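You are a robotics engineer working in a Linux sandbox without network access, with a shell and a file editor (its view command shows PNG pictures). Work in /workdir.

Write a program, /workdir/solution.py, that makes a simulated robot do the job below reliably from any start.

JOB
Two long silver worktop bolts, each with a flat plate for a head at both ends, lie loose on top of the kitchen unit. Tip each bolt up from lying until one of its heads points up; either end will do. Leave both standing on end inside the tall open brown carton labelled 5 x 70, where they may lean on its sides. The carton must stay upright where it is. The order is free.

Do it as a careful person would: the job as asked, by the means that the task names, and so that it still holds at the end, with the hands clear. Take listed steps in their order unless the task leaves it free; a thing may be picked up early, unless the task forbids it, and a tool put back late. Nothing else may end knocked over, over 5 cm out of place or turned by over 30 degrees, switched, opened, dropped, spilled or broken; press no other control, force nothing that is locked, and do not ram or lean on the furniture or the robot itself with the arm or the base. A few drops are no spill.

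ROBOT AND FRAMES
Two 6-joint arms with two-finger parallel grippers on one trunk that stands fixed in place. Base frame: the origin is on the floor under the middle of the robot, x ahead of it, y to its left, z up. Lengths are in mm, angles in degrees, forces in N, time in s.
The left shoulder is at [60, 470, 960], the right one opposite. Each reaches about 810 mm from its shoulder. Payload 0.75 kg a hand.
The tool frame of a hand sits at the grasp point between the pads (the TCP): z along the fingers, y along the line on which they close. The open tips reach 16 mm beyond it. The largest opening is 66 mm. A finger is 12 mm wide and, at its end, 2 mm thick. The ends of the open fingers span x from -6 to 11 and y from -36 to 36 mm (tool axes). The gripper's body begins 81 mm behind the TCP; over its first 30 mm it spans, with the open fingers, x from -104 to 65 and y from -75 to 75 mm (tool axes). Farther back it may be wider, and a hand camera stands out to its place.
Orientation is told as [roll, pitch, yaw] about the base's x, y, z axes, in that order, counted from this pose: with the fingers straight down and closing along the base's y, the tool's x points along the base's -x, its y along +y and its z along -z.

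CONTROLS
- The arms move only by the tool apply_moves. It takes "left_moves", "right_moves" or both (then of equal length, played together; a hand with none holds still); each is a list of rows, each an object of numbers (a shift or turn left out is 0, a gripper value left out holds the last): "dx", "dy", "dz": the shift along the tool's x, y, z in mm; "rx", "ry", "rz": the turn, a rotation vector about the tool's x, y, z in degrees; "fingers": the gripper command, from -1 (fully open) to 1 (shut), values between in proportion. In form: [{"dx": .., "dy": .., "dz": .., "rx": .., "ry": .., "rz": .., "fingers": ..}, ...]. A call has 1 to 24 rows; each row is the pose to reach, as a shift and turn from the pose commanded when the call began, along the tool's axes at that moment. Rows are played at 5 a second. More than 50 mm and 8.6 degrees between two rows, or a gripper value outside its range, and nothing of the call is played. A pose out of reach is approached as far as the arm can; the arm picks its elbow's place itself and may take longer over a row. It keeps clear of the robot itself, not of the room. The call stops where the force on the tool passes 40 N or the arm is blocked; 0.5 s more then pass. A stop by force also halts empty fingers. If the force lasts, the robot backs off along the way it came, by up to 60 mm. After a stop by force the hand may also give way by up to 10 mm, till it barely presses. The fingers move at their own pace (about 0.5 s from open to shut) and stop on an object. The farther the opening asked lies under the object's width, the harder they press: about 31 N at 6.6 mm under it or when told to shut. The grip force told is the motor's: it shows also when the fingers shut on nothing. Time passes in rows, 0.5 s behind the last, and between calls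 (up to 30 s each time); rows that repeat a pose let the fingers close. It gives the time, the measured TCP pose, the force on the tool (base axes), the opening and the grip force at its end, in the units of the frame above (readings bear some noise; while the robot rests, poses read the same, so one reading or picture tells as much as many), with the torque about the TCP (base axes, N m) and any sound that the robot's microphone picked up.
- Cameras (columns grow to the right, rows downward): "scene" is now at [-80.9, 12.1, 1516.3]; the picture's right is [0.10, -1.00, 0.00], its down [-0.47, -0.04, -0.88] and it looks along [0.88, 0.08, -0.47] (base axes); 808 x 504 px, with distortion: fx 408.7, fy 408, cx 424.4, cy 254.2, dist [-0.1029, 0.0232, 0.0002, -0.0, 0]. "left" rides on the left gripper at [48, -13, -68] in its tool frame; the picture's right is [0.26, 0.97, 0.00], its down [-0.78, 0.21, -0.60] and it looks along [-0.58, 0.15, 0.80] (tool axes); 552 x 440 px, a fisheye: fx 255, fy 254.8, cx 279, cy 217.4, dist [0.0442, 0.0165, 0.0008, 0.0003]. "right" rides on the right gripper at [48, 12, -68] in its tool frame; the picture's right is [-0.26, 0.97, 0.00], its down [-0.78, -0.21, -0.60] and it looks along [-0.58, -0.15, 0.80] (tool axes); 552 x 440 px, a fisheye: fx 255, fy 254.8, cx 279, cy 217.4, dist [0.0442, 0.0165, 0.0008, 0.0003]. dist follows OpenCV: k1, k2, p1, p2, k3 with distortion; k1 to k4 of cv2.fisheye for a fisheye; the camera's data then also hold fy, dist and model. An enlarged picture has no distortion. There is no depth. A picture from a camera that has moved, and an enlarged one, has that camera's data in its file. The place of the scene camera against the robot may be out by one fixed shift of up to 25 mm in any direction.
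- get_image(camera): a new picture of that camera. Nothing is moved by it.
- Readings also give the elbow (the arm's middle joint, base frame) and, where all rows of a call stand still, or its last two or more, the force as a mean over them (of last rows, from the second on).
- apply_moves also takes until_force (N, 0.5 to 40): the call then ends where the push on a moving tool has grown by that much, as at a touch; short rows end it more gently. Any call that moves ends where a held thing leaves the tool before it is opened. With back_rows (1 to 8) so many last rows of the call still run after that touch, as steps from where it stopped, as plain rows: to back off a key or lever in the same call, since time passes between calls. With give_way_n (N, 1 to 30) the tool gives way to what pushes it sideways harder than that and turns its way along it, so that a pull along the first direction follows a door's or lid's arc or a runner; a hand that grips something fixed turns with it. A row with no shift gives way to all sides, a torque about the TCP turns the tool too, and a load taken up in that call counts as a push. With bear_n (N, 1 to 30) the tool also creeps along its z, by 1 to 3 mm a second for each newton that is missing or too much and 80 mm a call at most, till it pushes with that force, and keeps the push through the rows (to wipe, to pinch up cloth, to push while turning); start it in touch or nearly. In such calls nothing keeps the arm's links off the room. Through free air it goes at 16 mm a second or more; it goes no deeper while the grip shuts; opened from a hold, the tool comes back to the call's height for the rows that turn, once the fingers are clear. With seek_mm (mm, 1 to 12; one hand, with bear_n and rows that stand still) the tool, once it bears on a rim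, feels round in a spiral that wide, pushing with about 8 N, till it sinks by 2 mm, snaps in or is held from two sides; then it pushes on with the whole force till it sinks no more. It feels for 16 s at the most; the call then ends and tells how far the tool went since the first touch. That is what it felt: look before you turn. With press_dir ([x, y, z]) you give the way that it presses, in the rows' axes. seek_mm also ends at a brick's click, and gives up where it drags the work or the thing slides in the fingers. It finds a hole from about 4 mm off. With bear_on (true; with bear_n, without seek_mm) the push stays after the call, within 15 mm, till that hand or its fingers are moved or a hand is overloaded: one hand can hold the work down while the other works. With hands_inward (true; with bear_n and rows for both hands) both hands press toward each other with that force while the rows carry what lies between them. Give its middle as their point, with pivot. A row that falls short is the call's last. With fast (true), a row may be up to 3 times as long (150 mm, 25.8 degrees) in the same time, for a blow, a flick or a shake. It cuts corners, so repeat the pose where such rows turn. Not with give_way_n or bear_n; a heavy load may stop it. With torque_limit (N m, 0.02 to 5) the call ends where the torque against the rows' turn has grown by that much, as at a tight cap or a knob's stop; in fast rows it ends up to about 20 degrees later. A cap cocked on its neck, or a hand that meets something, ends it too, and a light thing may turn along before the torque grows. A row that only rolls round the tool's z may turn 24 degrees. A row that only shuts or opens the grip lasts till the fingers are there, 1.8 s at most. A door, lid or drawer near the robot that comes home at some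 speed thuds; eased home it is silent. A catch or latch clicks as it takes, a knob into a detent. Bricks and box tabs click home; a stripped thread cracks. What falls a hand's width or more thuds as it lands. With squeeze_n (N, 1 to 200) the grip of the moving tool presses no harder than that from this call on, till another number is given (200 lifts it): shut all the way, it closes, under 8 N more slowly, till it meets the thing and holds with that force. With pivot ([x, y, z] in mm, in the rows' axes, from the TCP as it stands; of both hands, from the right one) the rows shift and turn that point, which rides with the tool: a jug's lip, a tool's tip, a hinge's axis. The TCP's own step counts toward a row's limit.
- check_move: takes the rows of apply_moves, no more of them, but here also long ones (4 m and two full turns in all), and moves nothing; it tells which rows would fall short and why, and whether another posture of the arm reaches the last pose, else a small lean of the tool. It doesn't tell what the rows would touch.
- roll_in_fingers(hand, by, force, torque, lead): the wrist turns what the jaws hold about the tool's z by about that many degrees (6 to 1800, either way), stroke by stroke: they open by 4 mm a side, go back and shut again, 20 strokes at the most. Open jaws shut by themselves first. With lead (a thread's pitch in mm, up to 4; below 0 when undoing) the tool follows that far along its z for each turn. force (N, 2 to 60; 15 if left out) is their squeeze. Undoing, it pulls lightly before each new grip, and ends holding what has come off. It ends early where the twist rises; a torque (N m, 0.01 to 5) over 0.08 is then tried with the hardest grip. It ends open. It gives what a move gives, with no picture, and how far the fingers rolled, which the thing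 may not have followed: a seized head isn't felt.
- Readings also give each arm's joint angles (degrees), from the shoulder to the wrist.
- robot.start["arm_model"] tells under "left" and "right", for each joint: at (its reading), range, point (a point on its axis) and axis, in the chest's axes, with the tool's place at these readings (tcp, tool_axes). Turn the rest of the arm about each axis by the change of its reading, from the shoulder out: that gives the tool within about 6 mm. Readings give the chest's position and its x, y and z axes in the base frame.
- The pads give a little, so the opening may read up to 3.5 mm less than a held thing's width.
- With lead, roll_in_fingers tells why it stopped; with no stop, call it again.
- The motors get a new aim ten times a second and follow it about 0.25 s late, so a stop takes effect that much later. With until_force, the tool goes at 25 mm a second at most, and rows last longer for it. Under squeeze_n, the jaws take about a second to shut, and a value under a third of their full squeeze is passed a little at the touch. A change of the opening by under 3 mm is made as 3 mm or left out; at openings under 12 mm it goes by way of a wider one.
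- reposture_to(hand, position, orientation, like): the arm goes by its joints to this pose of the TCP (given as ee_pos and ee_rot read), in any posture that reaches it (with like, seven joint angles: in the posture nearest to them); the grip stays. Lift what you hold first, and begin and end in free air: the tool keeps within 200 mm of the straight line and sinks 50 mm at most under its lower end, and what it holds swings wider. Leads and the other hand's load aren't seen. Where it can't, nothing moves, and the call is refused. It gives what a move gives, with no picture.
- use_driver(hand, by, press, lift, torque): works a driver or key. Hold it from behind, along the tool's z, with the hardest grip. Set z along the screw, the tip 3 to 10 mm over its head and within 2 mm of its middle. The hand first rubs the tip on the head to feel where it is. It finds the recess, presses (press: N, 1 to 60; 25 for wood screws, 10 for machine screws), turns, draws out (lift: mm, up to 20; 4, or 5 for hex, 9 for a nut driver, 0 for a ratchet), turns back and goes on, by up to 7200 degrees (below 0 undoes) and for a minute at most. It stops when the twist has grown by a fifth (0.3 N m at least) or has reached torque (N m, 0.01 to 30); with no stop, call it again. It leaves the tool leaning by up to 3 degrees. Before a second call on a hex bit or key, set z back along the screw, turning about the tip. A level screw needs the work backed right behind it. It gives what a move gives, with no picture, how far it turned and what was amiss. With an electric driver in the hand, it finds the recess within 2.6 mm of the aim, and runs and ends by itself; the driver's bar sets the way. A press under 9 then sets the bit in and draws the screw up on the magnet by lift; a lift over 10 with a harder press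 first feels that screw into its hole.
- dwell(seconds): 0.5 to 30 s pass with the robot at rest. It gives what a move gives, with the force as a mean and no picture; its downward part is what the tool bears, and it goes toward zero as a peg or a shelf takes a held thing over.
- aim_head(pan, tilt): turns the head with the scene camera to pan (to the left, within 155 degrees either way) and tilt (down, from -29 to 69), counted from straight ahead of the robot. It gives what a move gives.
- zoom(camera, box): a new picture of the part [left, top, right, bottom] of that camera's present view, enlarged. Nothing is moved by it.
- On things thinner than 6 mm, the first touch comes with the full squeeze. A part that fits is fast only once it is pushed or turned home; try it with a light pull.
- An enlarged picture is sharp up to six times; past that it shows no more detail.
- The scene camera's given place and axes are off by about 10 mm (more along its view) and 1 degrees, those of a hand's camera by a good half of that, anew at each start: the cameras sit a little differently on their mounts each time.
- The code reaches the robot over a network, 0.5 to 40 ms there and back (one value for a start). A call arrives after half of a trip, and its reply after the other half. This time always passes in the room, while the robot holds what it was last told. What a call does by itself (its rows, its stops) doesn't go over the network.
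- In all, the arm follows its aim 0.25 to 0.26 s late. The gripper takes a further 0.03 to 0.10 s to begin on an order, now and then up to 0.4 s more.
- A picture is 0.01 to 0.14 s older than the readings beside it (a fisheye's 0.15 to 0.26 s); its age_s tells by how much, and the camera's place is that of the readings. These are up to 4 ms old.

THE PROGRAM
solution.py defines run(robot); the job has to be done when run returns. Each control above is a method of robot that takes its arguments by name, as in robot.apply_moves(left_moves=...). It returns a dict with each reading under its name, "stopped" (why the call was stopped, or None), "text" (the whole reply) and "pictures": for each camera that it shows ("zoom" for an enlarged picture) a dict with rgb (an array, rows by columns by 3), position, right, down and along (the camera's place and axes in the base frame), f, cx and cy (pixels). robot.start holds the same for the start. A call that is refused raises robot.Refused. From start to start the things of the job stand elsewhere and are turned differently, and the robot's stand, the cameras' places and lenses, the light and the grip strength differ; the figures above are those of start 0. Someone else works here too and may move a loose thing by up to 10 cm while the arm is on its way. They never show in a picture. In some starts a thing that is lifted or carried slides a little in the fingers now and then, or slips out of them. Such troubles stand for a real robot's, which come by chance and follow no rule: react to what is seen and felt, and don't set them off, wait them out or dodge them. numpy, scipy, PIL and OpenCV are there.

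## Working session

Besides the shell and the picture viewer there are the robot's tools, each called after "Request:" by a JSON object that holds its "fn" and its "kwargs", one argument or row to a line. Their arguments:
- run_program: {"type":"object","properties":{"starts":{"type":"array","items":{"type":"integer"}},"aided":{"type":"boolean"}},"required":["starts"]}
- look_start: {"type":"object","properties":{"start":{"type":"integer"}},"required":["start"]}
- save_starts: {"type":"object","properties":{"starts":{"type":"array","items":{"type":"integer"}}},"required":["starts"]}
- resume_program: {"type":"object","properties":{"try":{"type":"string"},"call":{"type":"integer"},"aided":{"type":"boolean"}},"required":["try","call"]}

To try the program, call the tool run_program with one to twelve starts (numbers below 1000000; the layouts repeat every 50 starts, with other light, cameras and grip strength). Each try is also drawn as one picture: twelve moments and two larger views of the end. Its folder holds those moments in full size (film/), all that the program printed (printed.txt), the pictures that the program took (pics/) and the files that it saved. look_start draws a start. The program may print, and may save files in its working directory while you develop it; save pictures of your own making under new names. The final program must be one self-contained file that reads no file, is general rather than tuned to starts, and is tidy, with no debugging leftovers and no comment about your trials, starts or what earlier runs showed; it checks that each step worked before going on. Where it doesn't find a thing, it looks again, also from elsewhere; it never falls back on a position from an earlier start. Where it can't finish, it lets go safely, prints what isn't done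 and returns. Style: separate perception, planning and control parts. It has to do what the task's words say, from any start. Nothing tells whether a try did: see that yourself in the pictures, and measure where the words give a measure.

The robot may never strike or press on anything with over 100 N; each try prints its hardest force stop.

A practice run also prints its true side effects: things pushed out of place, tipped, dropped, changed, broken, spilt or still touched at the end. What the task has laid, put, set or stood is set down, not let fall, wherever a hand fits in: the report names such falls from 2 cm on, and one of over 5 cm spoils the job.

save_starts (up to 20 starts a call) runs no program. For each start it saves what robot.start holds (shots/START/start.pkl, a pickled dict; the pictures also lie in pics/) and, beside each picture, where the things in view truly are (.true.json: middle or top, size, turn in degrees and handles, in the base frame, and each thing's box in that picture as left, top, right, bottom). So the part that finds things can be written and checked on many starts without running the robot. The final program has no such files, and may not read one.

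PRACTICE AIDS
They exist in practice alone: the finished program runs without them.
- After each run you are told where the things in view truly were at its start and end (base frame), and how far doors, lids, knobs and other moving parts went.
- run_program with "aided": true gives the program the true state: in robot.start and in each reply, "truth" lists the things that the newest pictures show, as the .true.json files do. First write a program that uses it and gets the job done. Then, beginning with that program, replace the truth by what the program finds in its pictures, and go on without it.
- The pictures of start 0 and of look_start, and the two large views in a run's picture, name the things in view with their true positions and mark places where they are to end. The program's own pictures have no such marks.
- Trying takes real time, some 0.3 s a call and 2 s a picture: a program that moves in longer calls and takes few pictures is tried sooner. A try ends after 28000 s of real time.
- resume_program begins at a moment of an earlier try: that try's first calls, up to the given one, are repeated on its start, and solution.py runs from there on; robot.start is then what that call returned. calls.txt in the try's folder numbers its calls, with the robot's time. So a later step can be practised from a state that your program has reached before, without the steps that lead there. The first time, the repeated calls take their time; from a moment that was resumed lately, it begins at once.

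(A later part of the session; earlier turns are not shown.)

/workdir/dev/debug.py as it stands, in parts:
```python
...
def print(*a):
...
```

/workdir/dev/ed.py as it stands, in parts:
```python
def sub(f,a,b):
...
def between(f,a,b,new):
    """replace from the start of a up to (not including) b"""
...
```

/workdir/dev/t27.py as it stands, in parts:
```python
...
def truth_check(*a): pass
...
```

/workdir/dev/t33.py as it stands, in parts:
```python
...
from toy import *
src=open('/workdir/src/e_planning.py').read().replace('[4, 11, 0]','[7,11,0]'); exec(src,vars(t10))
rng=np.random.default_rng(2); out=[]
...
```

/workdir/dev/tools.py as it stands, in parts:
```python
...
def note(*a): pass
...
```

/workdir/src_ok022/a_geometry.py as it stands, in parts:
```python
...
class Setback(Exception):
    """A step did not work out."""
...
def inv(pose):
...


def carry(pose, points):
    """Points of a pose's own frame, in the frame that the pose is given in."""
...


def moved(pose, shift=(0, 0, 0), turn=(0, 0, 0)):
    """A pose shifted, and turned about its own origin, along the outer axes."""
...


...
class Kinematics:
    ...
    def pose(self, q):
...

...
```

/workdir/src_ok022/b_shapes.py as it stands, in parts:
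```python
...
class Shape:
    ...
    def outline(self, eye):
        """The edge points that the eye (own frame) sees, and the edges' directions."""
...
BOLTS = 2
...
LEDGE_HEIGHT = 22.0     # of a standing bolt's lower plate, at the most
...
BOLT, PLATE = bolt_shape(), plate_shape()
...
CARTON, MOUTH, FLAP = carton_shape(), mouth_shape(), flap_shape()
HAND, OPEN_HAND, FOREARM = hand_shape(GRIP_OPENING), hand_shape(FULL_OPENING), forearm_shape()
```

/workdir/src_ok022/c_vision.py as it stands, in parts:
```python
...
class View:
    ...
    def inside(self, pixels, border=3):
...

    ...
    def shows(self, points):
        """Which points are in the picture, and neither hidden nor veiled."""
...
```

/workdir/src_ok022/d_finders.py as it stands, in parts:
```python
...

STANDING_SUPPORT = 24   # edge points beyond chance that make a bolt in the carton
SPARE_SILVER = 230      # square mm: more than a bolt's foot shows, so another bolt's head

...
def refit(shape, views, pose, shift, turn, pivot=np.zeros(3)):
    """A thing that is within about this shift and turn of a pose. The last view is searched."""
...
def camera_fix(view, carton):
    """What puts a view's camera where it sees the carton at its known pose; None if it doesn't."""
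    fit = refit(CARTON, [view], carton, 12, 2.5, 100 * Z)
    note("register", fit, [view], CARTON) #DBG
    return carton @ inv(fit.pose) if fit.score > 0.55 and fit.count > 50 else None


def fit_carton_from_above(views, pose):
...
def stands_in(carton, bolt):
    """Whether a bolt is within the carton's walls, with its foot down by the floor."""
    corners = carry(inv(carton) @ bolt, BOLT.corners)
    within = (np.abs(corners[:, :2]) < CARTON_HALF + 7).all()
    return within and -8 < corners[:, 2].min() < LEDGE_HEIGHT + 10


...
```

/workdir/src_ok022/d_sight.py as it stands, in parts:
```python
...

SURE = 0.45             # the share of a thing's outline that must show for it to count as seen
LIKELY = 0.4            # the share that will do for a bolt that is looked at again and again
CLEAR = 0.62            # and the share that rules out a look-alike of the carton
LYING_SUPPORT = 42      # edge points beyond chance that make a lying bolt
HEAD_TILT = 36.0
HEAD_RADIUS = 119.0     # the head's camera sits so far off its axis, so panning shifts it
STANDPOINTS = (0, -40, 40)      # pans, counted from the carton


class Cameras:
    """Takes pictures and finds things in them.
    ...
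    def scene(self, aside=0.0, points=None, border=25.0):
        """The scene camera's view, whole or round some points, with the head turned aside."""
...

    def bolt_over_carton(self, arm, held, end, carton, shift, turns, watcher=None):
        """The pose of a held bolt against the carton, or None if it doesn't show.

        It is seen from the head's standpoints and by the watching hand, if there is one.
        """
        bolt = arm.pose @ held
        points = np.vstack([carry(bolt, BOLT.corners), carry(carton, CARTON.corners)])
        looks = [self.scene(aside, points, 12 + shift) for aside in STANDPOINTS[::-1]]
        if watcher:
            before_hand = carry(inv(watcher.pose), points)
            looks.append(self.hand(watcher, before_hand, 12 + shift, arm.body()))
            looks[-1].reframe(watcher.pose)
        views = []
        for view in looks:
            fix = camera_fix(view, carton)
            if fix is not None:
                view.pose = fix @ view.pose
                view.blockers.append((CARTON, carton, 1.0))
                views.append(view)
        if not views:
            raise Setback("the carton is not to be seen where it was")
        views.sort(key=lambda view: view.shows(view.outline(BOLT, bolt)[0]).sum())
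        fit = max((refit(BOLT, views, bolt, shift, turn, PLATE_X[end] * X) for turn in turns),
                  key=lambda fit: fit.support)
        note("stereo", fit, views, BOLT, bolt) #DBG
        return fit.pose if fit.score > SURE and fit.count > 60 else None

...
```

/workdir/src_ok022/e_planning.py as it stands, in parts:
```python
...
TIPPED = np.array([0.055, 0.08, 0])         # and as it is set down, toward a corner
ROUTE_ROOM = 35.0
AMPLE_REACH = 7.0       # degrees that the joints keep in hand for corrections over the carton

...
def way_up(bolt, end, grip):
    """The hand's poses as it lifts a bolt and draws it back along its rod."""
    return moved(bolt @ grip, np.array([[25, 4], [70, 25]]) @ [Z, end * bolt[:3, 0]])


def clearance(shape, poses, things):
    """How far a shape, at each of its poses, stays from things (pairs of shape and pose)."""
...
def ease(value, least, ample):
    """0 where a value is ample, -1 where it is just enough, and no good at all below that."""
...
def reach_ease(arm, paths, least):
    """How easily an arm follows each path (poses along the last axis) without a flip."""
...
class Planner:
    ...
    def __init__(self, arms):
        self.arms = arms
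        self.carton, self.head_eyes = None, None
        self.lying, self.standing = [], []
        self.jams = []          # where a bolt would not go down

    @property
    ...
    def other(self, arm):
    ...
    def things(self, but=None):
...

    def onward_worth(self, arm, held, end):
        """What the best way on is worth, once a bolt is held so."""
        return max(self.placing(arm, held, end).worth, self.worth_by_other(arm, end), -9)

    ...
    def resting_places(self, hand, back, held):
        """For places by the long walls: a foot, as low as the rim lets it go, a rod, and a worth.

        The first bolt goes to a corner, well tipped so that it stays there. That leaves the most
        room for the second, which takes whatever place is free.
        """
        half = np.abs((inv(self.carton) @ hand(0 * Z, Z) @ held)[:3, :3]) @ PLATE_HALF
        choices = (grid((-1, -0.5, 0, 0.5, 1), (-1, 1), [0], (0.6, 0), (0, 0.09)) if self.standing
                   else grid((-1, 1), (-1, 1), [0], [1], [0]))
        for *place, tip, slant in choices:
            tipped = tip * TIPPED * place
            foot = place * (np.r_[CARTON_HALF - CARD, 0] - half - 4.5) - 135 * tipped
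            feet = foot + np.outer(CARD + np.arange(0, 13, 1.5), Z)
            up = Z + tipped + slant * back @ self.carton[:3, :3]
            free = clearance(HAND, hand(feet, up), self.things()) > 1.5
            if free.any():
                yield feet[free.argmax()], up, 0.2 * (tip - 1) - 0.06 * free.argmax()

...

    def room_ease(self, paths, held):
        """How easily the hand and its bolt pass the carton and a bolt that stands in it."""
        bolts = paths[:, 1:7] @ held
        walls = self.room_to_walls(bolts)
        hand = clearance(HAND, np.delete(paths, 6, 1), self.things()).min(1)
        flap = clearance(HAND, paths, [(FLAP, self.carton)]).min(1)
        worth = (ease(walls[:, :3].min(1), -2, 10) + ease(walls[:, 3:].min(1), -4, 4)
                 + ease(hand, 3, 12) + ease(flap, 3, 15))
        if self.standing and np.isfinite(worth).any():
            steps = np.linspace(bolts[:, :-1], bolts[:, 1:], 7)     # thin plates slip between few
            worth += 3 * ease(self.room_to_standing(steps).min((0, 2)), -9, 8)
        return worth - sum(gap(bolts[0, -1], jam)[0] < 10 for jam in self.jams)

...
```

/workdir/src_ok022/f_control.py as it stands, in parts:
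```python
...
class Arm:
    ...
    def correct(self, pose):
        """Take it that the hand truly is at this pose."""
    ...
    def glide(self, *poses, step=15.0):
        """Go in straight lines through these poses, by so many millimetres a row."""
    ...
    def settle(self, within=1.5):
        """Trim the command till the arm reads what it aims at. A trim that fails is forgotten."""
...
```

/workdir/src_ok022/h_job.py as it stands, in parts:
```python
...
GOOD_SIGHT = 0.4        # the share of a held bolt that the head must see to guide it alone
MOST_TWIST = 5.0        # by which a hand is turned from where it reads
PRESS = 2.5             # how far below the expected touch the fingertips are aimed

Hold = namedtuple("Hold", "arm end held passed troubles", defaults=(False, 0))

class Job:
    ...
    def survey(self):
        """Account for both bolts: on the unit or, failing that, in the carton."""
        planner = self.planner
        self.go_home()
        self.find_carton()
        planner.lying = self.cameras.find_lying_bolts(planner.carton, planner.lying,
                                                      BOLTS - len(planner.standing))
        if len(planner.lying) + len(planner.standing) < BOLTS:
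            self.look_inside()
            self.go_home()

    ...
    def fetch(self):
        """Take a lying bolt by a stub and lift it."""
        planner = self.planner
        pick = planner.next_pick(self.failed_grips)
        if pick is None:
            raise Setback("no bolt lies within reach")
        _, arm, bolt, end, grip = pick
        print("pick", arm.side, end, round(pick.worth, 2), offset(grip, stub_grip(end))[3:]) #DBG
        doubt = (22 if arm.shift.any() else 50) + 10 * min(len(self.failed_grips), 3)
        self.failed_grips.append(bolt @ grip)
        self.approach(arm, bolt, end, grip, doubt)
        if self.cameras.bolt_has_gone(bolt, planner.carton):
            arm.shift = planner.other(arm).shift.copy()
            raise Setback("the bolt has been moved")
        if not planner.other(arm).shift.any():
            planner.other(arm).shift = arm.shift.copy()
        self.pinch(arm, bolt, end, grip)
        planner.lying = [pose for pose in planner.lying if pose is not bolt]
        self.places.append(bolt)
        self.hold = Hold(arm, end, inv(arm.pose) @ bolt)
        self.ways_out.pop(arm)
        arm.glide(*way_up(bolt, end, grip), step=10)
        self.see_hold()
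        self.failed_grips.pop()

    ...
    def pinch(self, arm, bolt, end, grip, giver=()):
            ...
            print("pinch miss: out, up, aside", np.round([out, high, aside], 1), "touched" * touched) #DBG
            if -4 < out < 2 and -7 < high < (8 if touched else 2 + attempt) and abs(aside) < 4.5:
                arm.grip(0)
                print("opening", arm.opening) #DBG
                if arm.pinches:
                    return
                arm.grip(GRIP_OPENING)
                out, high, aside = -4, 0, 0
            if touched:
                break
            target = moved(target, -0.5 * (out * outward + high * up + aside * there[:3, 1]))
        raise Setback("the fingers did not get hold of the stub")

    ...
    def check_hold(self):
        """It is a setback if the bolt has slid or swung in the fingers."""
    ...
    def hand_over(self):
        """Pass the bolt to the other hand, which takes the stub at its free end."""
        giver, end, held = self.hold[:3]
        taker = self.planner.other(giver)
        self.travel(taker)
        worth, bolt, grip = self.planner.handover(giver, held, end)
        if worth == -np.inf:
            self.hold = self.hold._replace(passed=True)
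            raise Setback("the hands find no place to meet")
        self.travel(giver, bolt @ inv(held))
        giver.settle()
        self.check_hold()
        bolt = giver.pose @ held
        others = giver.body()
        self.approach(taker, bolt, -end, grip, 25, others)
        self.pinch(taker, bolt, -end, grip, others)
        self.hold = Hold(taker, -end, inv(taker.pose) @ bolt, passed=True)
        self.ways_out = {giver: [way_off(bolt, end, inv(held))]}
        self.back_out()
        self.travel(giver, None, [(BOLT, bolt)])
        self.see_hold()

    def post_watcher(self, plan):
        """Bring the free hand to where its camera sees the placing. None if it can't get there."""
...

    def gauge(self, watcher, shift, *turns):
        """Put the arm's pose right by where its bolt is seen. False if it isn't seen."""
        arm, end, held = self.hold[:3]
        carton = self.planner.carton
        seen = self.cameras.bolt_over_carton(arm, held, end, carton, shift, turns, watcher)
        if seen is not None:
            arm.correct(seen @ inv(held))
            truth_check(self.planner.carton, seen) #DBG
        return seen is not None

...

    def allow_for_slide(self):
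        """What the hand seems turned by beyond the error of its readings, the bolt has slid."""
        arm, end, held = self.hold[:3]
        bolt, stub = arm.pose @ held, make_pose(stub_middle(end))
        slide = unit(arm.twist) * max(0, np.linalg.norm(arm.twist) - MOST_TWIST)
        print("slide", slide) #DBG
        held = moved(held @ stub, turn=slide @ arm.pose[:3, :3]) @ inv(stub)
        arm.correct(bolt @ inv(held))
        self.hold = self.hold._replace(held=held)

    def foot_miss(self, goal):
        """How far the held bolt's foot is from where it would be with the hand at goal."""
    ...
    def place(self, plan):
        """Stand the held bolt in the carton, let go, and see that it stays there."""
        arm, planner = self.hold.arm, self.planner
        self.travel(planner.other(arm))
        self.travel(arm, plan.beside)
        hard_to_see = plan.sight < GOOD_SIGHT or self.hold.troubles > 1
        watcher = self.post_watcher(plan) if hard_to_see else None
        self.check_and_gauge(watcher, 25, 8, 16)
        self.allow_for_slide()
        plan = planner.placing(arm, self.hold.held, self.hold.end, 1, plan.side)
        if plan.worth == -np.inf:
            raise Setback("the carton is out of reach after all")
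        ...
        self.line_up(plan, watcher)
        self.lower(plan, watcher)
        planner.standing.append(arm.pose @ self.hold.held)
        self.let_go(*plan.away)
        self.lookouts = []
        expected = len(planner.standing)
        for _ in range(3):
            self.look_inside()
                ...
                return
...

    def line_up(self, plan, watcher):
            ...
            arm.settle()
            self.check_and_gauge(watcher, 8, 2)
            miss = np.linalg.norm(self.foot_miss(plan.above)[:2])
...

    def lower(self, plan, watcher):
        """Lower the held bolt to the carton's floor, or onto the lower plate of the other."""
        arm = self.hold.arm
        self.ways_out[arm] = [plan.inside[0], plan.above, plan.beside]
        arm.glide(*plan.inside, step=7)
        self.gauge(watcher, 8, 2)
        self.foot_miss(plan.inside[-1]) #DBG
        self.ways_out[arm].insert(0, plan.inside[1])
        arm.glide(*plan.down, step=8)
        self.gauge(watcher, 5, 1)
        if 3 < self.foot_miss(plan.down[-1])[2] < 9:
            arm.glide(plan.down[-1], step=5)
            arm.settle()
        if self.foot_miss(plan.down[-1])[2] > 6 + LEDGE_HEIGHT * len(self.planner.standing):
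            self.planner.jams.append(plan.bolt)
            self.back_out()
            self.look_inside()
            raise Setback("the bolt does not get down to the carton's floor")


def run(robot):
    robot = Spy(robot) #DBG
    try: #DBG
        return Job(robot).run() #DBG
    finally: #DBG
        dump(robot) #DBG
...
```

View /workdir/dbg/m.png

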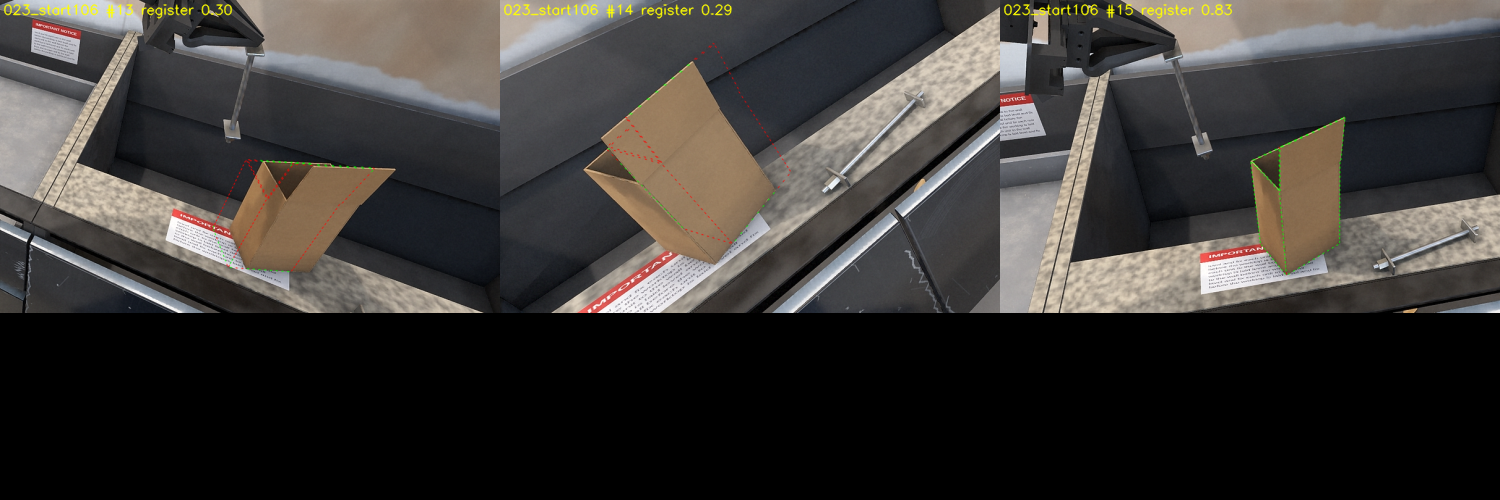

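```bash
cd /workdir/dev && cat > /tmp/e2.py <<'EOF'
from ed import *
between('d_finders.py','''    fit = refit(CARTON, [view], carton, 12, 2.5, 100 * Z)
''','''    note("register"''','''    fit = refit(CARTON, [view], carton, 12, 2.5, 100 * Z)
    if fit.score < CLEAR:
        fit = refit(CARTON, [view], carton, 35, 2.5, 100 * Z)
        fit = refit(CARTON, [view], fit.pose, 12, 2.5, 100 * Z)
''')
sub('d_sight.py','''SURE = 0.45             # the share of a thing's outline that must show for it to count as seen
LIKELY = 0.4            # the share that will do for a bolt that is looked at again and again
CLEAR = 0.62            # and the share that rules out a look-alike of the carton
LYING_SUPPORT = 42      # edge points beyond chance that make a lying bolt
''','')
sub('d_finders.py','''STANDING_SUPPORT = 24   # edge points beyond chance that make a bolt in the carton
''','''SURE = 0.45             # the share of a thing's outline that must show for it to count as seen
LIKELY = 0.4            # the share that will do for a bolt that is looked at again and again
CLEAR = 0.62            # and the share that rules out a look-alike of the carton
LYING_SUPPORT = 42      # edge points beyond chance that make a lying bolt
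STANDING_SUPPORT = 24   # and that make a bolt in the carton
''')
sub('d_finders.py','''within and -8 < corners''','''within and -11 < corners''')
between('d_sight.py','''    def bolt_over_carton(''','''        bolt = arm.pose @ held
''','''    def bolt_over_carton(self, arm, held, end, carton, doubt, watcher=None):
        """The pose of a held bolt against the carton, or None if it doesn't show well enough.

        It is seen from the head's standpoints and by the watching hand, if there is one.
        """
        shift, turns, least_views = doubt
''')
sub('d_sight.py','''self.scene(aside, points, 12 + shift)''','''self.scene(aside, points, 18 + shift)''')
sub('d_sight.py','''        views.sort(key=lambda view: view.shows(view.outline(BOLT, bolt)[0]).sum())
''','''        shown = {view: view.shows(view.outline(BOLT, bolt)[0]).sum() for view in views}
        print("   shown", [int(n) for n in shown.values()]) #DBG
        if sum(count > 40 for count in shown.values()) < least_views:
            return None
        views.sort(key=shown.get)
''')
sub('d_sight.py','''STANDPOINTS = (0, -40, 40)      # pans, counted from the carton
''','''STANDPOINTS = (0, -40, 40)      # pans, counted from the carton

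Doubt = namedtuple("Doubt", "shift turns least_views", defaults=(0,))     # about a held bolt
''')
between('h_job.py','''    def gauge(self''','''    def allow_for_slide''','''    def gauge(self, watcher, doubt):
        """Put the arm's pose right by where its bolt is seen. False if it isn't seen."""
        arm, end, held = self.hold[:3]
        seen = self.cameras.bolt_over_carton(arm, held, end, self.planner.carton, doubt, watcher)
        if seen is not None:
            arm.correct(seen @ inv(held))
            truth_check(self.planner.carton, seen) #DBG
        return seen is not None

    def check_and_gauge(self, watcher, doubt):
        """Make sure of the bolt, both in the fingers and against the carton."""
        self.check_hold()
        if not self.gauge(watcher, doubt):
            raise Setback("the held bolt is not to be seen over the carton")

''')
sub('h_job.py','''        hard_to_see = plan.sight < GOOD_SIGHT or self.hold.troubles > 1
        watcher = self.post_watcher(plan) if hard_to_see else None
        self.check_and_gauge(watcher, 25, 8, 16)
''','''        self.check_hold()
        watcher, hard_to_see = None, plan.sight < GOOD_SIGHT or self.hold.troubles > 1
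        if hard_to_see or not self.gauge(None, ROUGH._replace(least_views=2)):
            watcher = self.post_watcher(plan)
            self.check_and_gauge(watcher, ROUGH)
''')
sub('h_job.py','''self.check_and_gauge(watcher, 8, 2)''','''self.check_and_gauge(watcher, FINE)''')
sub('h_job.py','''        self.lower(plan, watcher)
''','''        plan = self.lower(plan, watcher)
''')
between('h_job.py','''        """Lower the held bolt to the carton's floor''','''            self.planner.jams.append''','''        """Lower the held bolt to the carton's floor, or onto the lower plate of the other.

        If it is held up, as by its upper plate on the rim, it is tried again farther in.
        Returns the plan as it was carried out.
        """
        def height():
            return self.foot_miss(plan.down[-1])[2]

        arm = self.hold.arm
        self.ways_out[arm] = [plan.inside[0], plan.above, plan.beside]
        arm.glide(*plan.inside, step=7)
        self.gauge(watcher, FINE)
        self.foot_miss(plan.inside[-1]) #DBG
        self.ways_out[arm].insert(0, plan.inside[1])
        arm.glide(*plan.down, step=8)
        self.gauge(watcher, SLIGHT)
        if height() > 3:
            plan = self.planner.farther_in(plan, height() + 6)
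            arm.glide(*plan.down, step=5)
            print("   farther in") #DBG
        if 3 < height() < 9:
            arm.settle()
        if height() > 6 + LEDGE_HEIGHT * len(self.planner.standing):
''')
sub('h_job.py','''            raise Setback("the bolt does not get down to the carton's floor")
''','''            raise Setback("the bolt does not get down to the carton's floor")
        return plan
''')
sub('h_job.py','''PRESS = 2.5             # how far below the expected touch the fingertips are aimed
''','''PRESS = 2.5             # how far below the expected touch the fingertips are aimed
ROUGH, FINE, SLIGHT = Doubt(25, (8, 16)), Doubt(8, (2,)), Doubt(5, (1,))
''')
sub('h_job.py','''            if touched:
                break''','''            if touched or high > 9:
                break''')
sub('h_job.py','''        arm.glide(*way_up(bolt, end, grip), step=10)''','''        arm.glide(*planner.lift(arm, bolt, end, grip), step=10)''')
sub('h_job.py','''        if len(planner.lying) + len(planner.standing) < BOLTS:
''','''        if planner.middle is None and planner.lying:
            planner.middle = np.mean([pose[0, 3] for _, pose in planner.things()])
        if len(planner.lying) + len(planner.standing) < BOLTS:
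''')
sub('e_planning.py','''        self.lying, self.standing = [], []
''','''        self.lying, self.standing = [], []
        self.middle = None      # how far ahead the unit's narrow top is, going by the things on it
''')
sub('e_planning.py','''np.array([[25, 4], [70, 25]])''','''np.array([[12, 2], [30, 5], [70, 25]])''')
sub('e_planning.py','''    def onward_worth(self''','''    def lift(self, arm, bolt, end, grip):
        """The way up with a bolt: over the middle of the top, as far as reach and room allow."""
        poses, shares = way_up(bolt, end, grip), np.array([1, 0.5, 0])
        aside = (self.middle - (poses @ inv(grip))[:, 0, 3]) * [0, 1, 1]
        paths = moved(poses, np.outer(shares, aside)[..., None] * X)
        room = np.minimum(clearance(HAND, paths, self.things()),
                          clearance(BOLT, paths @ inv(grip), self.things()))
        return paths[np.argmax(reach_ease(arm, paths, 3) + ease(room.min(1), 6, 20) + 2 * shares)]

    def onward_worth(self''')
sub('e_planning.py','''half - 4.5) - 135 * tipped''','''half - WALL_ROOM) - 135 * tipped''')
sub('e_planning.py','''ROUTE_ROOM = 35.0
''','''WALL_ROOM = 6.5         # between the upper plate of a bolt that is set down and the walls
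ROUTE_ROOM = 35.0
''')
sub('e_planning.py','''    def room_ease(self''','''    def farther_in(self, plan, rise):
        """A plan's end anew: up by rise, a little away from the near walls, and down again."""
        corner = np.sign(carry(inv(self.carton), plan.bolt[None, :3, 3])[0]) * [1, 1, 0]
        inward = -4 * self.carton[:3, :3] @ corner
        down = moved(plan.down[-1], np.array([rise * Z, rise * Z + inward, inward]))
        return plan._replace(down=down, away=moved(plan.away, inward))

    def room_ease(self''')
EOF
PYTHONPATH=. python3 /tmp/e2.py; cd ..; grep -v '#DBG$' src/*.py | awk -F: '{l=$0; sub(/^[^:]*:/,"",l); if (length(l)>100) print $1": "l}'; cat src/a_geometry.py src/b_shapes.py; cat dev/t10.py dev/t35.sh
```

```text
"""Stand two worktop bolts on end in an open carton.

Parts: geometry, perception (edge models fitted to pictures), planning (grips, reach and
clearance), control (the soft arms) and the job itself. Lengths are in mm, angles in degrees,
and a pose is a 4 x 4 matrix.
"""
import itertools
from collections import namedtuple

import cv2
import numpy as np
from numpy.lib.stride_tricks import sliding_window_view
from scipy.ndimage import binary_opening, gaussian_filter1d
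from scipy.spatial import ConvexHull
from scipy.spatial.transform import Rotation


class Setback(Exception):
    """A step did not work out."""


# ======================================================================================
# Geometry
# ======================================================================================

X, Y, Z = np.eye(3)


def unit(v):
    v = np.asarray(v, float)
    return v / np.maximum(np.linalg.norm(v, axis=-1, keepdims=True), 1e-9)


def grid(*values):
    """Every combination of the given values, one to a row."""
    return np.array(list(itertools.product(*values)), float)


def rot(vector):
    """The rotation matrix (or matrices) of a rotation vector in degrees."""
    turns = Rotation.from_rotvec(np.reshape(vector, (-1, 3)), degrees=True)
    return turns.as_matrix().reshape(np.shape(vector) + (3,))


def rotvec(matrix):
    return Rotation.from_matrix(matrix).as_rotvec(degrees=True)


def make_pose(position=(0, 0, 0), axes=np.eye(3)):
    position, axes = np.asarray(position, float), np.asarray(axes, float)
    pose = np.zeros(np.broadcast_shapes(position.shape[:-1], axes.shape[:-2]) + (4, 4))
    pose[..., :3, :3], pose[..., :3, 3], pose[..., 3, 3] = axes, position, 1
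    return pose


def inv(pose):
    back = np.swapaxes(pose[..., :3, :3], -1, -2)
    return make_pose(-(back @ pose[..., :3, 3:])[..., 0], back)


def carry(pose, points):
    """Points of a pose's own frame, in the frame that the pose is given in."""
    return points @ np.swapaxes(pose[..., :3, :3], -1, -2) + pose[..., None, :3, 3]


def moved(pose, shift=(0, 0, 0), turn=(0, 0, 0)):
    """A pose shifted, and turned about its own origin, along the outer axes."""
    return make_pose(pose[..., :3, 3] + shift, rot(turn) @ pose[..., :3, :3])


def offset(pose, start):
    """The shift and turn (six numbers) that take start to pose."""
    return np.r_[pose[:3, 3] - start[:3, 3], rotvec(pose[:3, :3] @ start[:3, :3].T)]


def gap(pose, start):
    """The distance and the angle between two poses."""
    step = offset(pose, start)
    return np.linalg.norm(step[:3]), np.linalg.norm(step[3:])


def blend(start, end, share):
    step = share * offset(end, start)
    return moved(start, step[:3], step[3:])


def heading(vector):
    return np.degrees(np.arctan2(vector[1], vector[0]))


def level(angle):
    """The level unit vector (or vectors) with this heading."""
    angle = np.radians(angle)
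    return np.stack([np.cos(angle), np.sin(angle), 0 * angle], -1)


def upright(pose):
    return make_pose(pose[:3, 3], rot(heading(pose[:3, 0]) * Z))


def angle_between(a, b):
    return np.degrees(np.arccos(np.clip(unit(a) @ unit(b), -1, 1)))


class Kinematics:
    """Closed-form model of one arm, measured from the robot's own description of it.

    Joints: waist, shoulder, elbow, forearm roll, wrist pitch, wrist roll. The elbow is up and
    the wrist pitch is positive, which is the posture that the arm starts in.
    """

    def __init__(self, start, side):
        model = start["arm_model"][side]
        points = np.array(model["point"])
        upper = points[3] - points[1]
        self.shoulder = points[1] + start["chest position"]
        self.upper = np.linalg.norm(upper)
        self.fore = np.linalg.norm(points[5] - points[3])
        self.hand = np.linalg.norm(model["tcp"] - points[5])
        self.bend = np.degrees(np.arctan2(upper[0], upper[2])) - model["at"][1]
        self.low, self.high = np.delete(np.array(model["range"], float), 2, 0).T

    def joints(self, poses):
        axes = poses[..., :3, :3]
        wrist = poses[..., :3, 3] - self.hand * axes[..., 2] - self.shoulder
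        far = np.linalg.norm(wrist, axis=-1)
        a, b = self.upper, self.fore
        waist = np.arctan2(wrist[..., 1], wrist[..., 0])
        slope = np.arctan2(np.hypot(wrist[..., 0], wrist[..., 1]), wrist[..., 2])
        upper = slope - np.arccos(np.clip((a * a + far * far - b * b) / (2 * a * far), -1, 1))
        fore = slope + np.arccos(np.clip((b * b + far * far - a * a) / (2 * b * far), -1, 1))
        forearm = Rotation.from_euler("ZY", np.stack([waist, fore], -1).reshape(-1, 2))
        m = np.swapaxes(forearm.as_matrix().reshape(axes.shape), -1, -2) @ axes
        q = np.degrees(np.stack([waist, upper, fore - upper,
                                 np.arctan2(m[..., 1, 2], m[..., 0, 2]),
                                 np.arccos(np.clip(m[..., 2, 2], -1, 1)),
                                 np.arctan2(m[..., 2, 1], -m[..., 2, 0])], -1))
        return q + self.bend * np.array([0, -1, 1, 0, 0, 0])

    def links(self, q):
        """The poses of the forearm (at the wrist) and of the tool at these joint angles."""
        q = np.asarray(q, float)
        waist = rot(q[..., 0:1] * Z)
        forearm = waist @ rot((q[..., 1:2] + q[..., 2:3]) * Y) @ rot(q[..., 3:4] * Z)
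        axes = forearm @ rot(q[..., 4:5] * Y) @ rot(q[..., 5:6] * Z)
        elbow = self.shoulder + self.upper * (waist @ rot((q[..., 1:2] + self.bend) * Y))[..., 2]
        wrist = elbow + self.fore * forearm[..., 2]
        return make_pose(wrist, forearm), make_pose(wrist + self.hand * axes[..., 2], axes)

    def pose(self, q):
        return self.links(q)[1]

    def margin(self, q):
        """Degrees left to a joint's end, to a straight wrist or (2 mm each) to full stretch."""
        low = np.maximum(self.low, [-180, -180, -180, -180, 8, -180])
        stretch = (self.upper + self.fore) * (1 - np.cos(np.radians(q[..., 2] - self.bend) / 2))
        return np.minimum(np.minimum(q - low, self.high - q).min(-1), stretch / 2 - 1)


# ======================================================================================
# The shapes of the things and of the robot
# ======================================================================================

def box_corners(low, high):
    return grid(*zip(low, high))


def box_edges(corners):
    return [(corners[i], corners[i | bit]) for bit in (1, 2, 4) for i in range(8) if not i & bit]


def ring(x, radius, sides):
    """The corners of a regular polygon round the x axis."""
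    angle = np.arange(sides) * 2 * np.pi / sides
    return np.c_[np.full(sides, x), radius * np.cos(angle), radius * np.sin(angle)]


def loop(corners):
    return list(zip(corners, np.roll(corners, -1, 0)))


def along_edges(edges, spacing):
    """Evenly spread points on straight edges, and the edges' directions there."""
    points, tangents = [np.zeros((0, 3))], [np.zeros((0, 3))]
    for a, b in edges:
        count = max(1, round(np.linalg.norm(b - a) / spacing))
        points.append(a + np.outer((np.arange(count) + 0.5) / count, b - a))
        tangents.append(np.tile(unit(b - a), (count, 1)))
    return np.vstack(points), np.vstack(tangents)


class Shape:
    """A thing made of convex solids, with the edges that it shows in a picture.

    Rods are round parts on the x axis, (from, to, radius); their outline depends on the eye.
    """

    def __init__(self, solids, edges=(), rods=(), spacing=4.0):
        self.solids, self.rods, self.spacing = solids, rods, spacing
        self.corners = np.vstack(solids)
        self.length = np.ptp(self.corners, axis=0).max()
        self.planes = [np.unique(ConvexHull(s).equations.round(6), axis=0) for s in solids]
        self.points, self.tangents = along_edges(edges, spacing)
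        cores = along_edges([(a * X, b * X) for a, b, _ in rods], spacing)[0]
        self.wire = np.unique(np.vstack([self.points, cores]).round(1), axis=0)

    def distance(self, points):
        """About how far points (own frame) lie outside the solids."""
        flat = points.reshape(-1, 3).T.astype(np.float32)
        each = [(planes[:, :3] @ flat + planes[:, 3:]).max(0)
                for planes in map(np.float32, self.planes)]
        return np.min(each, 0).reshape(points.shape[:-1])

    def hides(self, points, eye, grow=-0.15):
        """Which points (own frame) the solids, grown by so much, hide from the eye."""
        hidden = np.zeros(points.shape[:-1], bool)
        for planes in self.planes:
            outside = points @ planes[:, :3].T + planes[:, 3] - grow
            rate = (eye - points) @ planes[:, :3].T
            share = -outside / np.where(np.abs(rate) < 1e-9, 1e-9, rate)
            enter = np.where(rate <= -1e-9, share, 0).max(-1)
            leave = np.where(rate > -1e-9, share, 1).min(-1)
            hidden |= np.maximum(enter, 0) < leave
        return hidden

    def outline(self, eye):
        """The edge points that the eye (own frame) sees, and the edges' directions."""
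        aside = unit(np.cross(X, eye))
        sides = [(a * X + s * r * aside, b * X + s * r * aside)
                 for a, b, r in self.rods for s in (-1, 1)]
        points, tangents = along_edges(sides, 2 * self.spacing)
        points, tangents = np.vstack([self.points, points]), np.vstack([self.tangents, tangents])
        seen = ~self.hides(points, eye)
        return points[seen], tangents[seen]


# The bolt's frame: x along the rod toward the nut, y along the plates' long sides.
BOLTS = 2
BOLT_HALF = 75.0
ROD_RADIUS = 3.0
PLATE_X = {1: 55.0, -1: -62.0}
PLATE_HALF = np.array([1.5, 14.7, 7.6])
NUT_END, NUT_RADIUS = 69.0, 5.77
LEDGE_HEIGHT = 22.0     # of a standing bolt's lower plate, at the most
STUB = 64.5             # from here on, at both ends, the rod is free for the fingers

# The carton's frame: z up from the middle of its foot, the label toward -y, the flap at +y.
CARTON_HALF = np.array([40.0, 30.0])
CARTON_HEIGHT = 140.0
CARD = 1.5
FLAP_TOP = np.array([38.0, 205.0])
LABEL = (-32.0, 32.0, 78.5, 134.2)


def stub_middle(end):
    return end * (STUB + BOLT_HALF) / 2 * X


def bolt_shape():
    plates = [box_corners(x * X - PLATE_HALF, x * X + PLATE_HALF) for x in PLATE_X.values()]
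    nut = [ring(x, NUT_RADIUS, 6) for x in (PLATE_X[1] + PLATE_HALF[0], NUT_END)]
    ends = [ring(x, ROD_RADIUS, 8) for x in (-BOLT_HALF, BOLT_HALF)]
    rims = box_edges(plates[0]) + box_edges(plates[1])
    short = [(a, b) for a, b in rims if a[0] != b[0]]     # counted thrice: they fix the width
    edges = rims + 2 * short + list(zip(*nut)) + loop(nut[1]) + loop(ends[0]) + loop(ends[1])
    return Shape(plates + [np.vstack(nut), np.vstack(ends)], edges,
                 [(-BOLT_HALF, BOLT_HALF, ROD_RADIUS)], 3.0)


def ledges_shape():
    """A bolt with its plates drawn out toward -x, so that an overlap tells how far to go aside."""
    blocks = [box_corners((x - 20) * X - PLATE_HALF, x * X + PLATE_HALF) for x in PLATE_X.values()]
    return Shape(blocks + BOLT.solids[-1:], box_edges(blocks[0]) + box_edges(blocks[1]), BOLT.rods)


def plate_shape():
    corners = box_corners(-PLATE_HALF, PLATE_HALF)
    return Shape([corners], box_edges(corners), spacing=1.5)


def mouth_shape():
    """The carton's rim, in a frame of its own at the middle of the mouth."""
    rims = [np.array([[-w, -d, 0], [w, -d, 0], [w, d, 0], [-w, d, 0]])
            for w, d in (CARTON_HALF, CARTON_HALF - CARD)]
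    return Shape([np.vstack([rims[0], rims[0] - 0.1 * Z])], loop(rims[0]) + loop(rims[1]))


def flap_shape():
    (w, d), h, t = CARTON_HALF, CARTON_HEIGHT, CARD
    corners = np.array([[x, y - back, z] for x in (-w, w) for back in (t, 0)
                        for y, z in ((d + t, h), FLAP_TOP)])
    return Shape([corners], box_edges(corners), spacing=7.0)


def carton_shape():
    (w, d), h, t = CARTON_HALF, CARTON_HEIGHT, CARD
    flap = flap_shape().corners
    walls = [box_corners(low, high) for low, high in (
        ([-w, -d, 0], [w, t - d, h]), ([-w, d - t, 0], [w, d, h]), ([-w, -d, 0], [t - w, d, h]),
        ([w - t, -d, 0], [w, d, h]), ([-w, -d, 0], [w, d, t]))]
    left, right, low, high = LABEL
    label = np.array([[left, -d, low], [right, -d, low], [right, -d, high], [left, -d, high]])
    mouth = np.array([[t - w, t - d, h], [w - t, t - d, h], [w - t, d - t, h], [t - w, d - t, h]])
    outside = box_edges(box_corners([-w, -d, 0], [w, d, h]))
    edges = ([(a, b) for a, b in outside if min(a @ (Y + Z), b @ (Y + Z)) < d + h] + loop(mouth)
             + loop(label) + [(a, b) for a, b in box_edges(flap) if max(a[2], b[2]) > h])
    return Shape(walls + [flap], edges, spacing=7.0)


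# Cross sections of a finger in the tool frame: z, then the span in x and outward from the pad.
FINGER = ((16, -2, 8, 0, 1.75), (-20, -14.3, 15, 3.3, 17.8), (-39, -22, 26, 5, 26),
          (-52, -29, 30, 6, 27), (-75, -22, 22, 6, 27))


def finger_corners(opening, sections=FINGER):
    return [np.array([[x, side * (opening / 2 + y), z] for z, x0, x1, y0, y1 in sections
                      for x in (x0, x1) for y in (y0, y1)], float) for side in (-1, 1)]


def fingertips_shape(opening):
    """The straight ends of both fingers, which the hand's own camera sees."""
    tips = finger_corners(opening, FINGER[:2])
    edges = [(a, b) for tip in tips for a, b in box_edges(tip) if max(a[2], b[2]) > 0]
    return Shape(tips, edges, spacing=2.0)


def hand_shape(opening):
    """The gripper in its tool frame: fingers, rail, camera, the mount opposite, and wrist."""
    parts = [box_corners(low, high) for low, high in (
        ([-20, -75, -112], [32, 75, -75]), ([30, -26, -95], [65, 26, -68]),
        ([-104, -25, -145], [-45, 25, -81]), ([-45, -32, -225], [30, 32, -112]))]
    solids = finger_corners(opening) + parts
    return Shape(solids, [edge for part in parts for edge in box_edges(part)], spacing=30.0)


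def forearm_shape():
    """The forearm, with z along it from the elbow and y along the wrist's pitch axis."""
    parts = [box_corners([-28, -42, -105], [28, 42, 20]),
             box_corners([-22, -22, -300], [22, 22, -105])]
    return Shape(parts, [edge for part in parts for edge in box_edges(part)], spacing=30.0)


FULL_OPENING = 66.0
GRIP_OPENING = 22.0     # passes over a stub and meets the face of its plate
BOLT, PLATE = bolt_shape(), plate_shape()
LEDGES = ledges_shape()
CARTON, MOUTH, FLAP = carton_shape(), mouth_shape(), flap_shape()
HAND, OPEN_HAND, FOREARM = hand_shape(GRIP_OPENING), hand_shape(FULL_OPENING), forearm_shape()
from tools import *
class R: pass
import os; ALL=os.environ.get('ALL')
def setup(s):
    st=pickle.load(open(f'../shots/{s}/start.pkl','rb')); r=R(); r.start=st
    tj=json.load(open(glob.glob(f'../shots/{s}/pics/*scene.true.json')[0])); tj=tj if isinstance(tj,list) else tj['things']
    arms=[Arm(r,'left'),Arm(r,'right')]; P=Planner(arms)
    P.carton=true_carton([t for t in tj if 'box' in t['name']][0]); P.lying=[true_bolt(t) for t in tj if 'bolt' in t['name']]
    pan=heading(P.carton[:3,3]-[-87,0,0]); P.head_eyes=np.array([-206.,0,1499])+119*level(pan+np.array([0,-40,40])); P.lenses=Cameras(r,arms).lenses
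    return arms,P
def goto(P,A,pose,held=None):
    q=A.joints_for(pose); a0=A.aim; st=P.route(A,q,held); A.aim=q; A.reading=pose
    d=st[0]-(.8*a0+.2*q); return '~' if np.abs(d).max()>1 else ''
def put(A,pose): A.aim=A.joints_for(pose); A.reading=pose
def lean_in(P,b,end):
    L=inv(P.carton)@b; foot=L[:3,3]-75*end*L[:3,0]; foot[2]=1.5; up=end*L[:3,0]; half=np.abs(L[:3,:3])@PLATE_HALF
    top=np.r_[np.sign(up[:2])*(CARTON_HALF-CARD-half[:2]),135]; new=unit(top-foot); R=rot(np.degrees(np.cross(up,new)))
    return P.carton@make_pose(foot+75*new,R@L[:3,:3])
def sim(arms,P):
    out=[]
    while P.lying:
        t0=time.time(); k=P.next_pick([]); t1=time.time()
        if k is None: out.append('NO PICK'); break
        A=k.arm; end=k.end; o=f'{A.side[0]}{end:+d} {k.worth:.2f} ({t1-t0:.1f}s)'
        try:
            o+=str(goto(P,A,way_in(k.bolt,end,k.grip)[0])); put(A,way_up(k.bolt,end,k.grip)[-1]); P.lying=[b for b in P.lying if b is not k.bolt]
            lean=np.degrees(np.arcsin(abs(k.grip[0,2]))); held=inv(stub_grip(end,5*round(lean/5)))
            pl=P.placing(A,held,end); ow=P.worth_by_other(A,end); o+=f' lean{lean:.0f} own {pl.worth:.2f} oth {ow:.2f}'
            if pl.worth<ow:
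                t0=time.time(); h=P.handover(A,held,end); o+=f' HAND {h.worth:.2f} {(h.bolt[:3,3]-[P.carton[0,3],0,945]).round().tolist()} roll{np.degrees(np.arccos(h.bolt[2,2])):.0f} ({time.time()-t0:.1f}s)'
                o+=str(goto(P,A,h.bolt@inv(held),held)); B=P.other(A); o+=str(goto(P,B,way_in(h.bolt,-end,h.grip)[0])); put(B,h.bolt@h.grip)
                put(A,way_off(h.bolt,end,inv(held))); o+=str(goto(P,A,A.model.pose(A.home)))
                A,held,end=B,inv(h.grip),-end; pl=P.placing(A,held,end)
            if pl.worth==-np.inf: out.append(o+' NO PLACE'); break
            L=inv(P.carton)@pl.bolt; foot=L[:3,3]-75*end*L[:3,0]
            o+=f' foot{foot.round().astype(int).tolist()} slant{angle_between(end*(pl.above@held)[:3,0],Z):.0f} room{P.room_to_walls(pl.inside@held).min():.0f}/{P.room_to_standing(np.linspace(np.vstack([[pl.above],pl.inside,pl.down[:-1]])@held,np.vstack([pl.inside,pl.down])@held,7)).min():.0f}'
            o+=str(goto(P,A,pl.beside,held))+f' side{pl.side:.0f} sight{pl.sight:.2f}'
            if pl.sight<.4 or ALL:
                B=P.other(A); t0=time.time(); w,pose=P.watch_post(B,P.lenses[B],held,pl); o+=f' WATCH {w:.2f} {(pose[:3,3]-P.carton[:3,3]).round()} ({time.time()-t0:.1f}s)'
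                if w>-np.inf: o+=str(goto(P,B,pose)); goto(P,B,B.model.pose(B.home))
            put(A,pl.away[-1]); P.standing.append(lean_in(P,pl.bolt,end)); o+=str(goto(P,A,A.model.pose(A.home)))
        except Setback as e: out.append(o+' '+str(e)); break
        out.append(o)
    return out
if __name__=='__main__':
    for s in map(int,sys.argv[1:]):
        arms,P=setup(s); print(s,P.carton[:2,3].round(),round(heading(P.carton[:3,0]))); 
        for o in sim(arms,P): print('    ',o,flush=True)
#!/bin/sh
export OMP_NUM_THREADS=1
python t34.py $1 0 2 & python t34.py $1 1 2; wait
python - <<'P'
import pickle,numpy as np
r=pickle.load(open('/tmp/t34_0.pkl','rb'))+pickle.load(open('/tmp/t34_1.pkl','rb'))
for kind in ('normal','across'):
    a=np.array([x[3:] for x in r if x[2]==kind]); ok=~np.isnan(a[:,0]); b=a[ok]
    print(kind,len(a),'noplan',(~ok).sum(),'| at let-go >12:',(b[:,0]>12).sum(),'>30:',(b[:,0]>30).sum(),'| final >12:',(b[:,1]>12).sum(),'>30:',(b[:,1]>30).sum(),'| carton >5:',(b[:,2]>5).sum(),'>15:',(b[:,2]>15).sum(),'max',b[:,2].max().round(),'| peak>40:',(b[:,3]>40).sum(),'worth',np.percentile(b[:,4],[10,50]).round(2))
P
```

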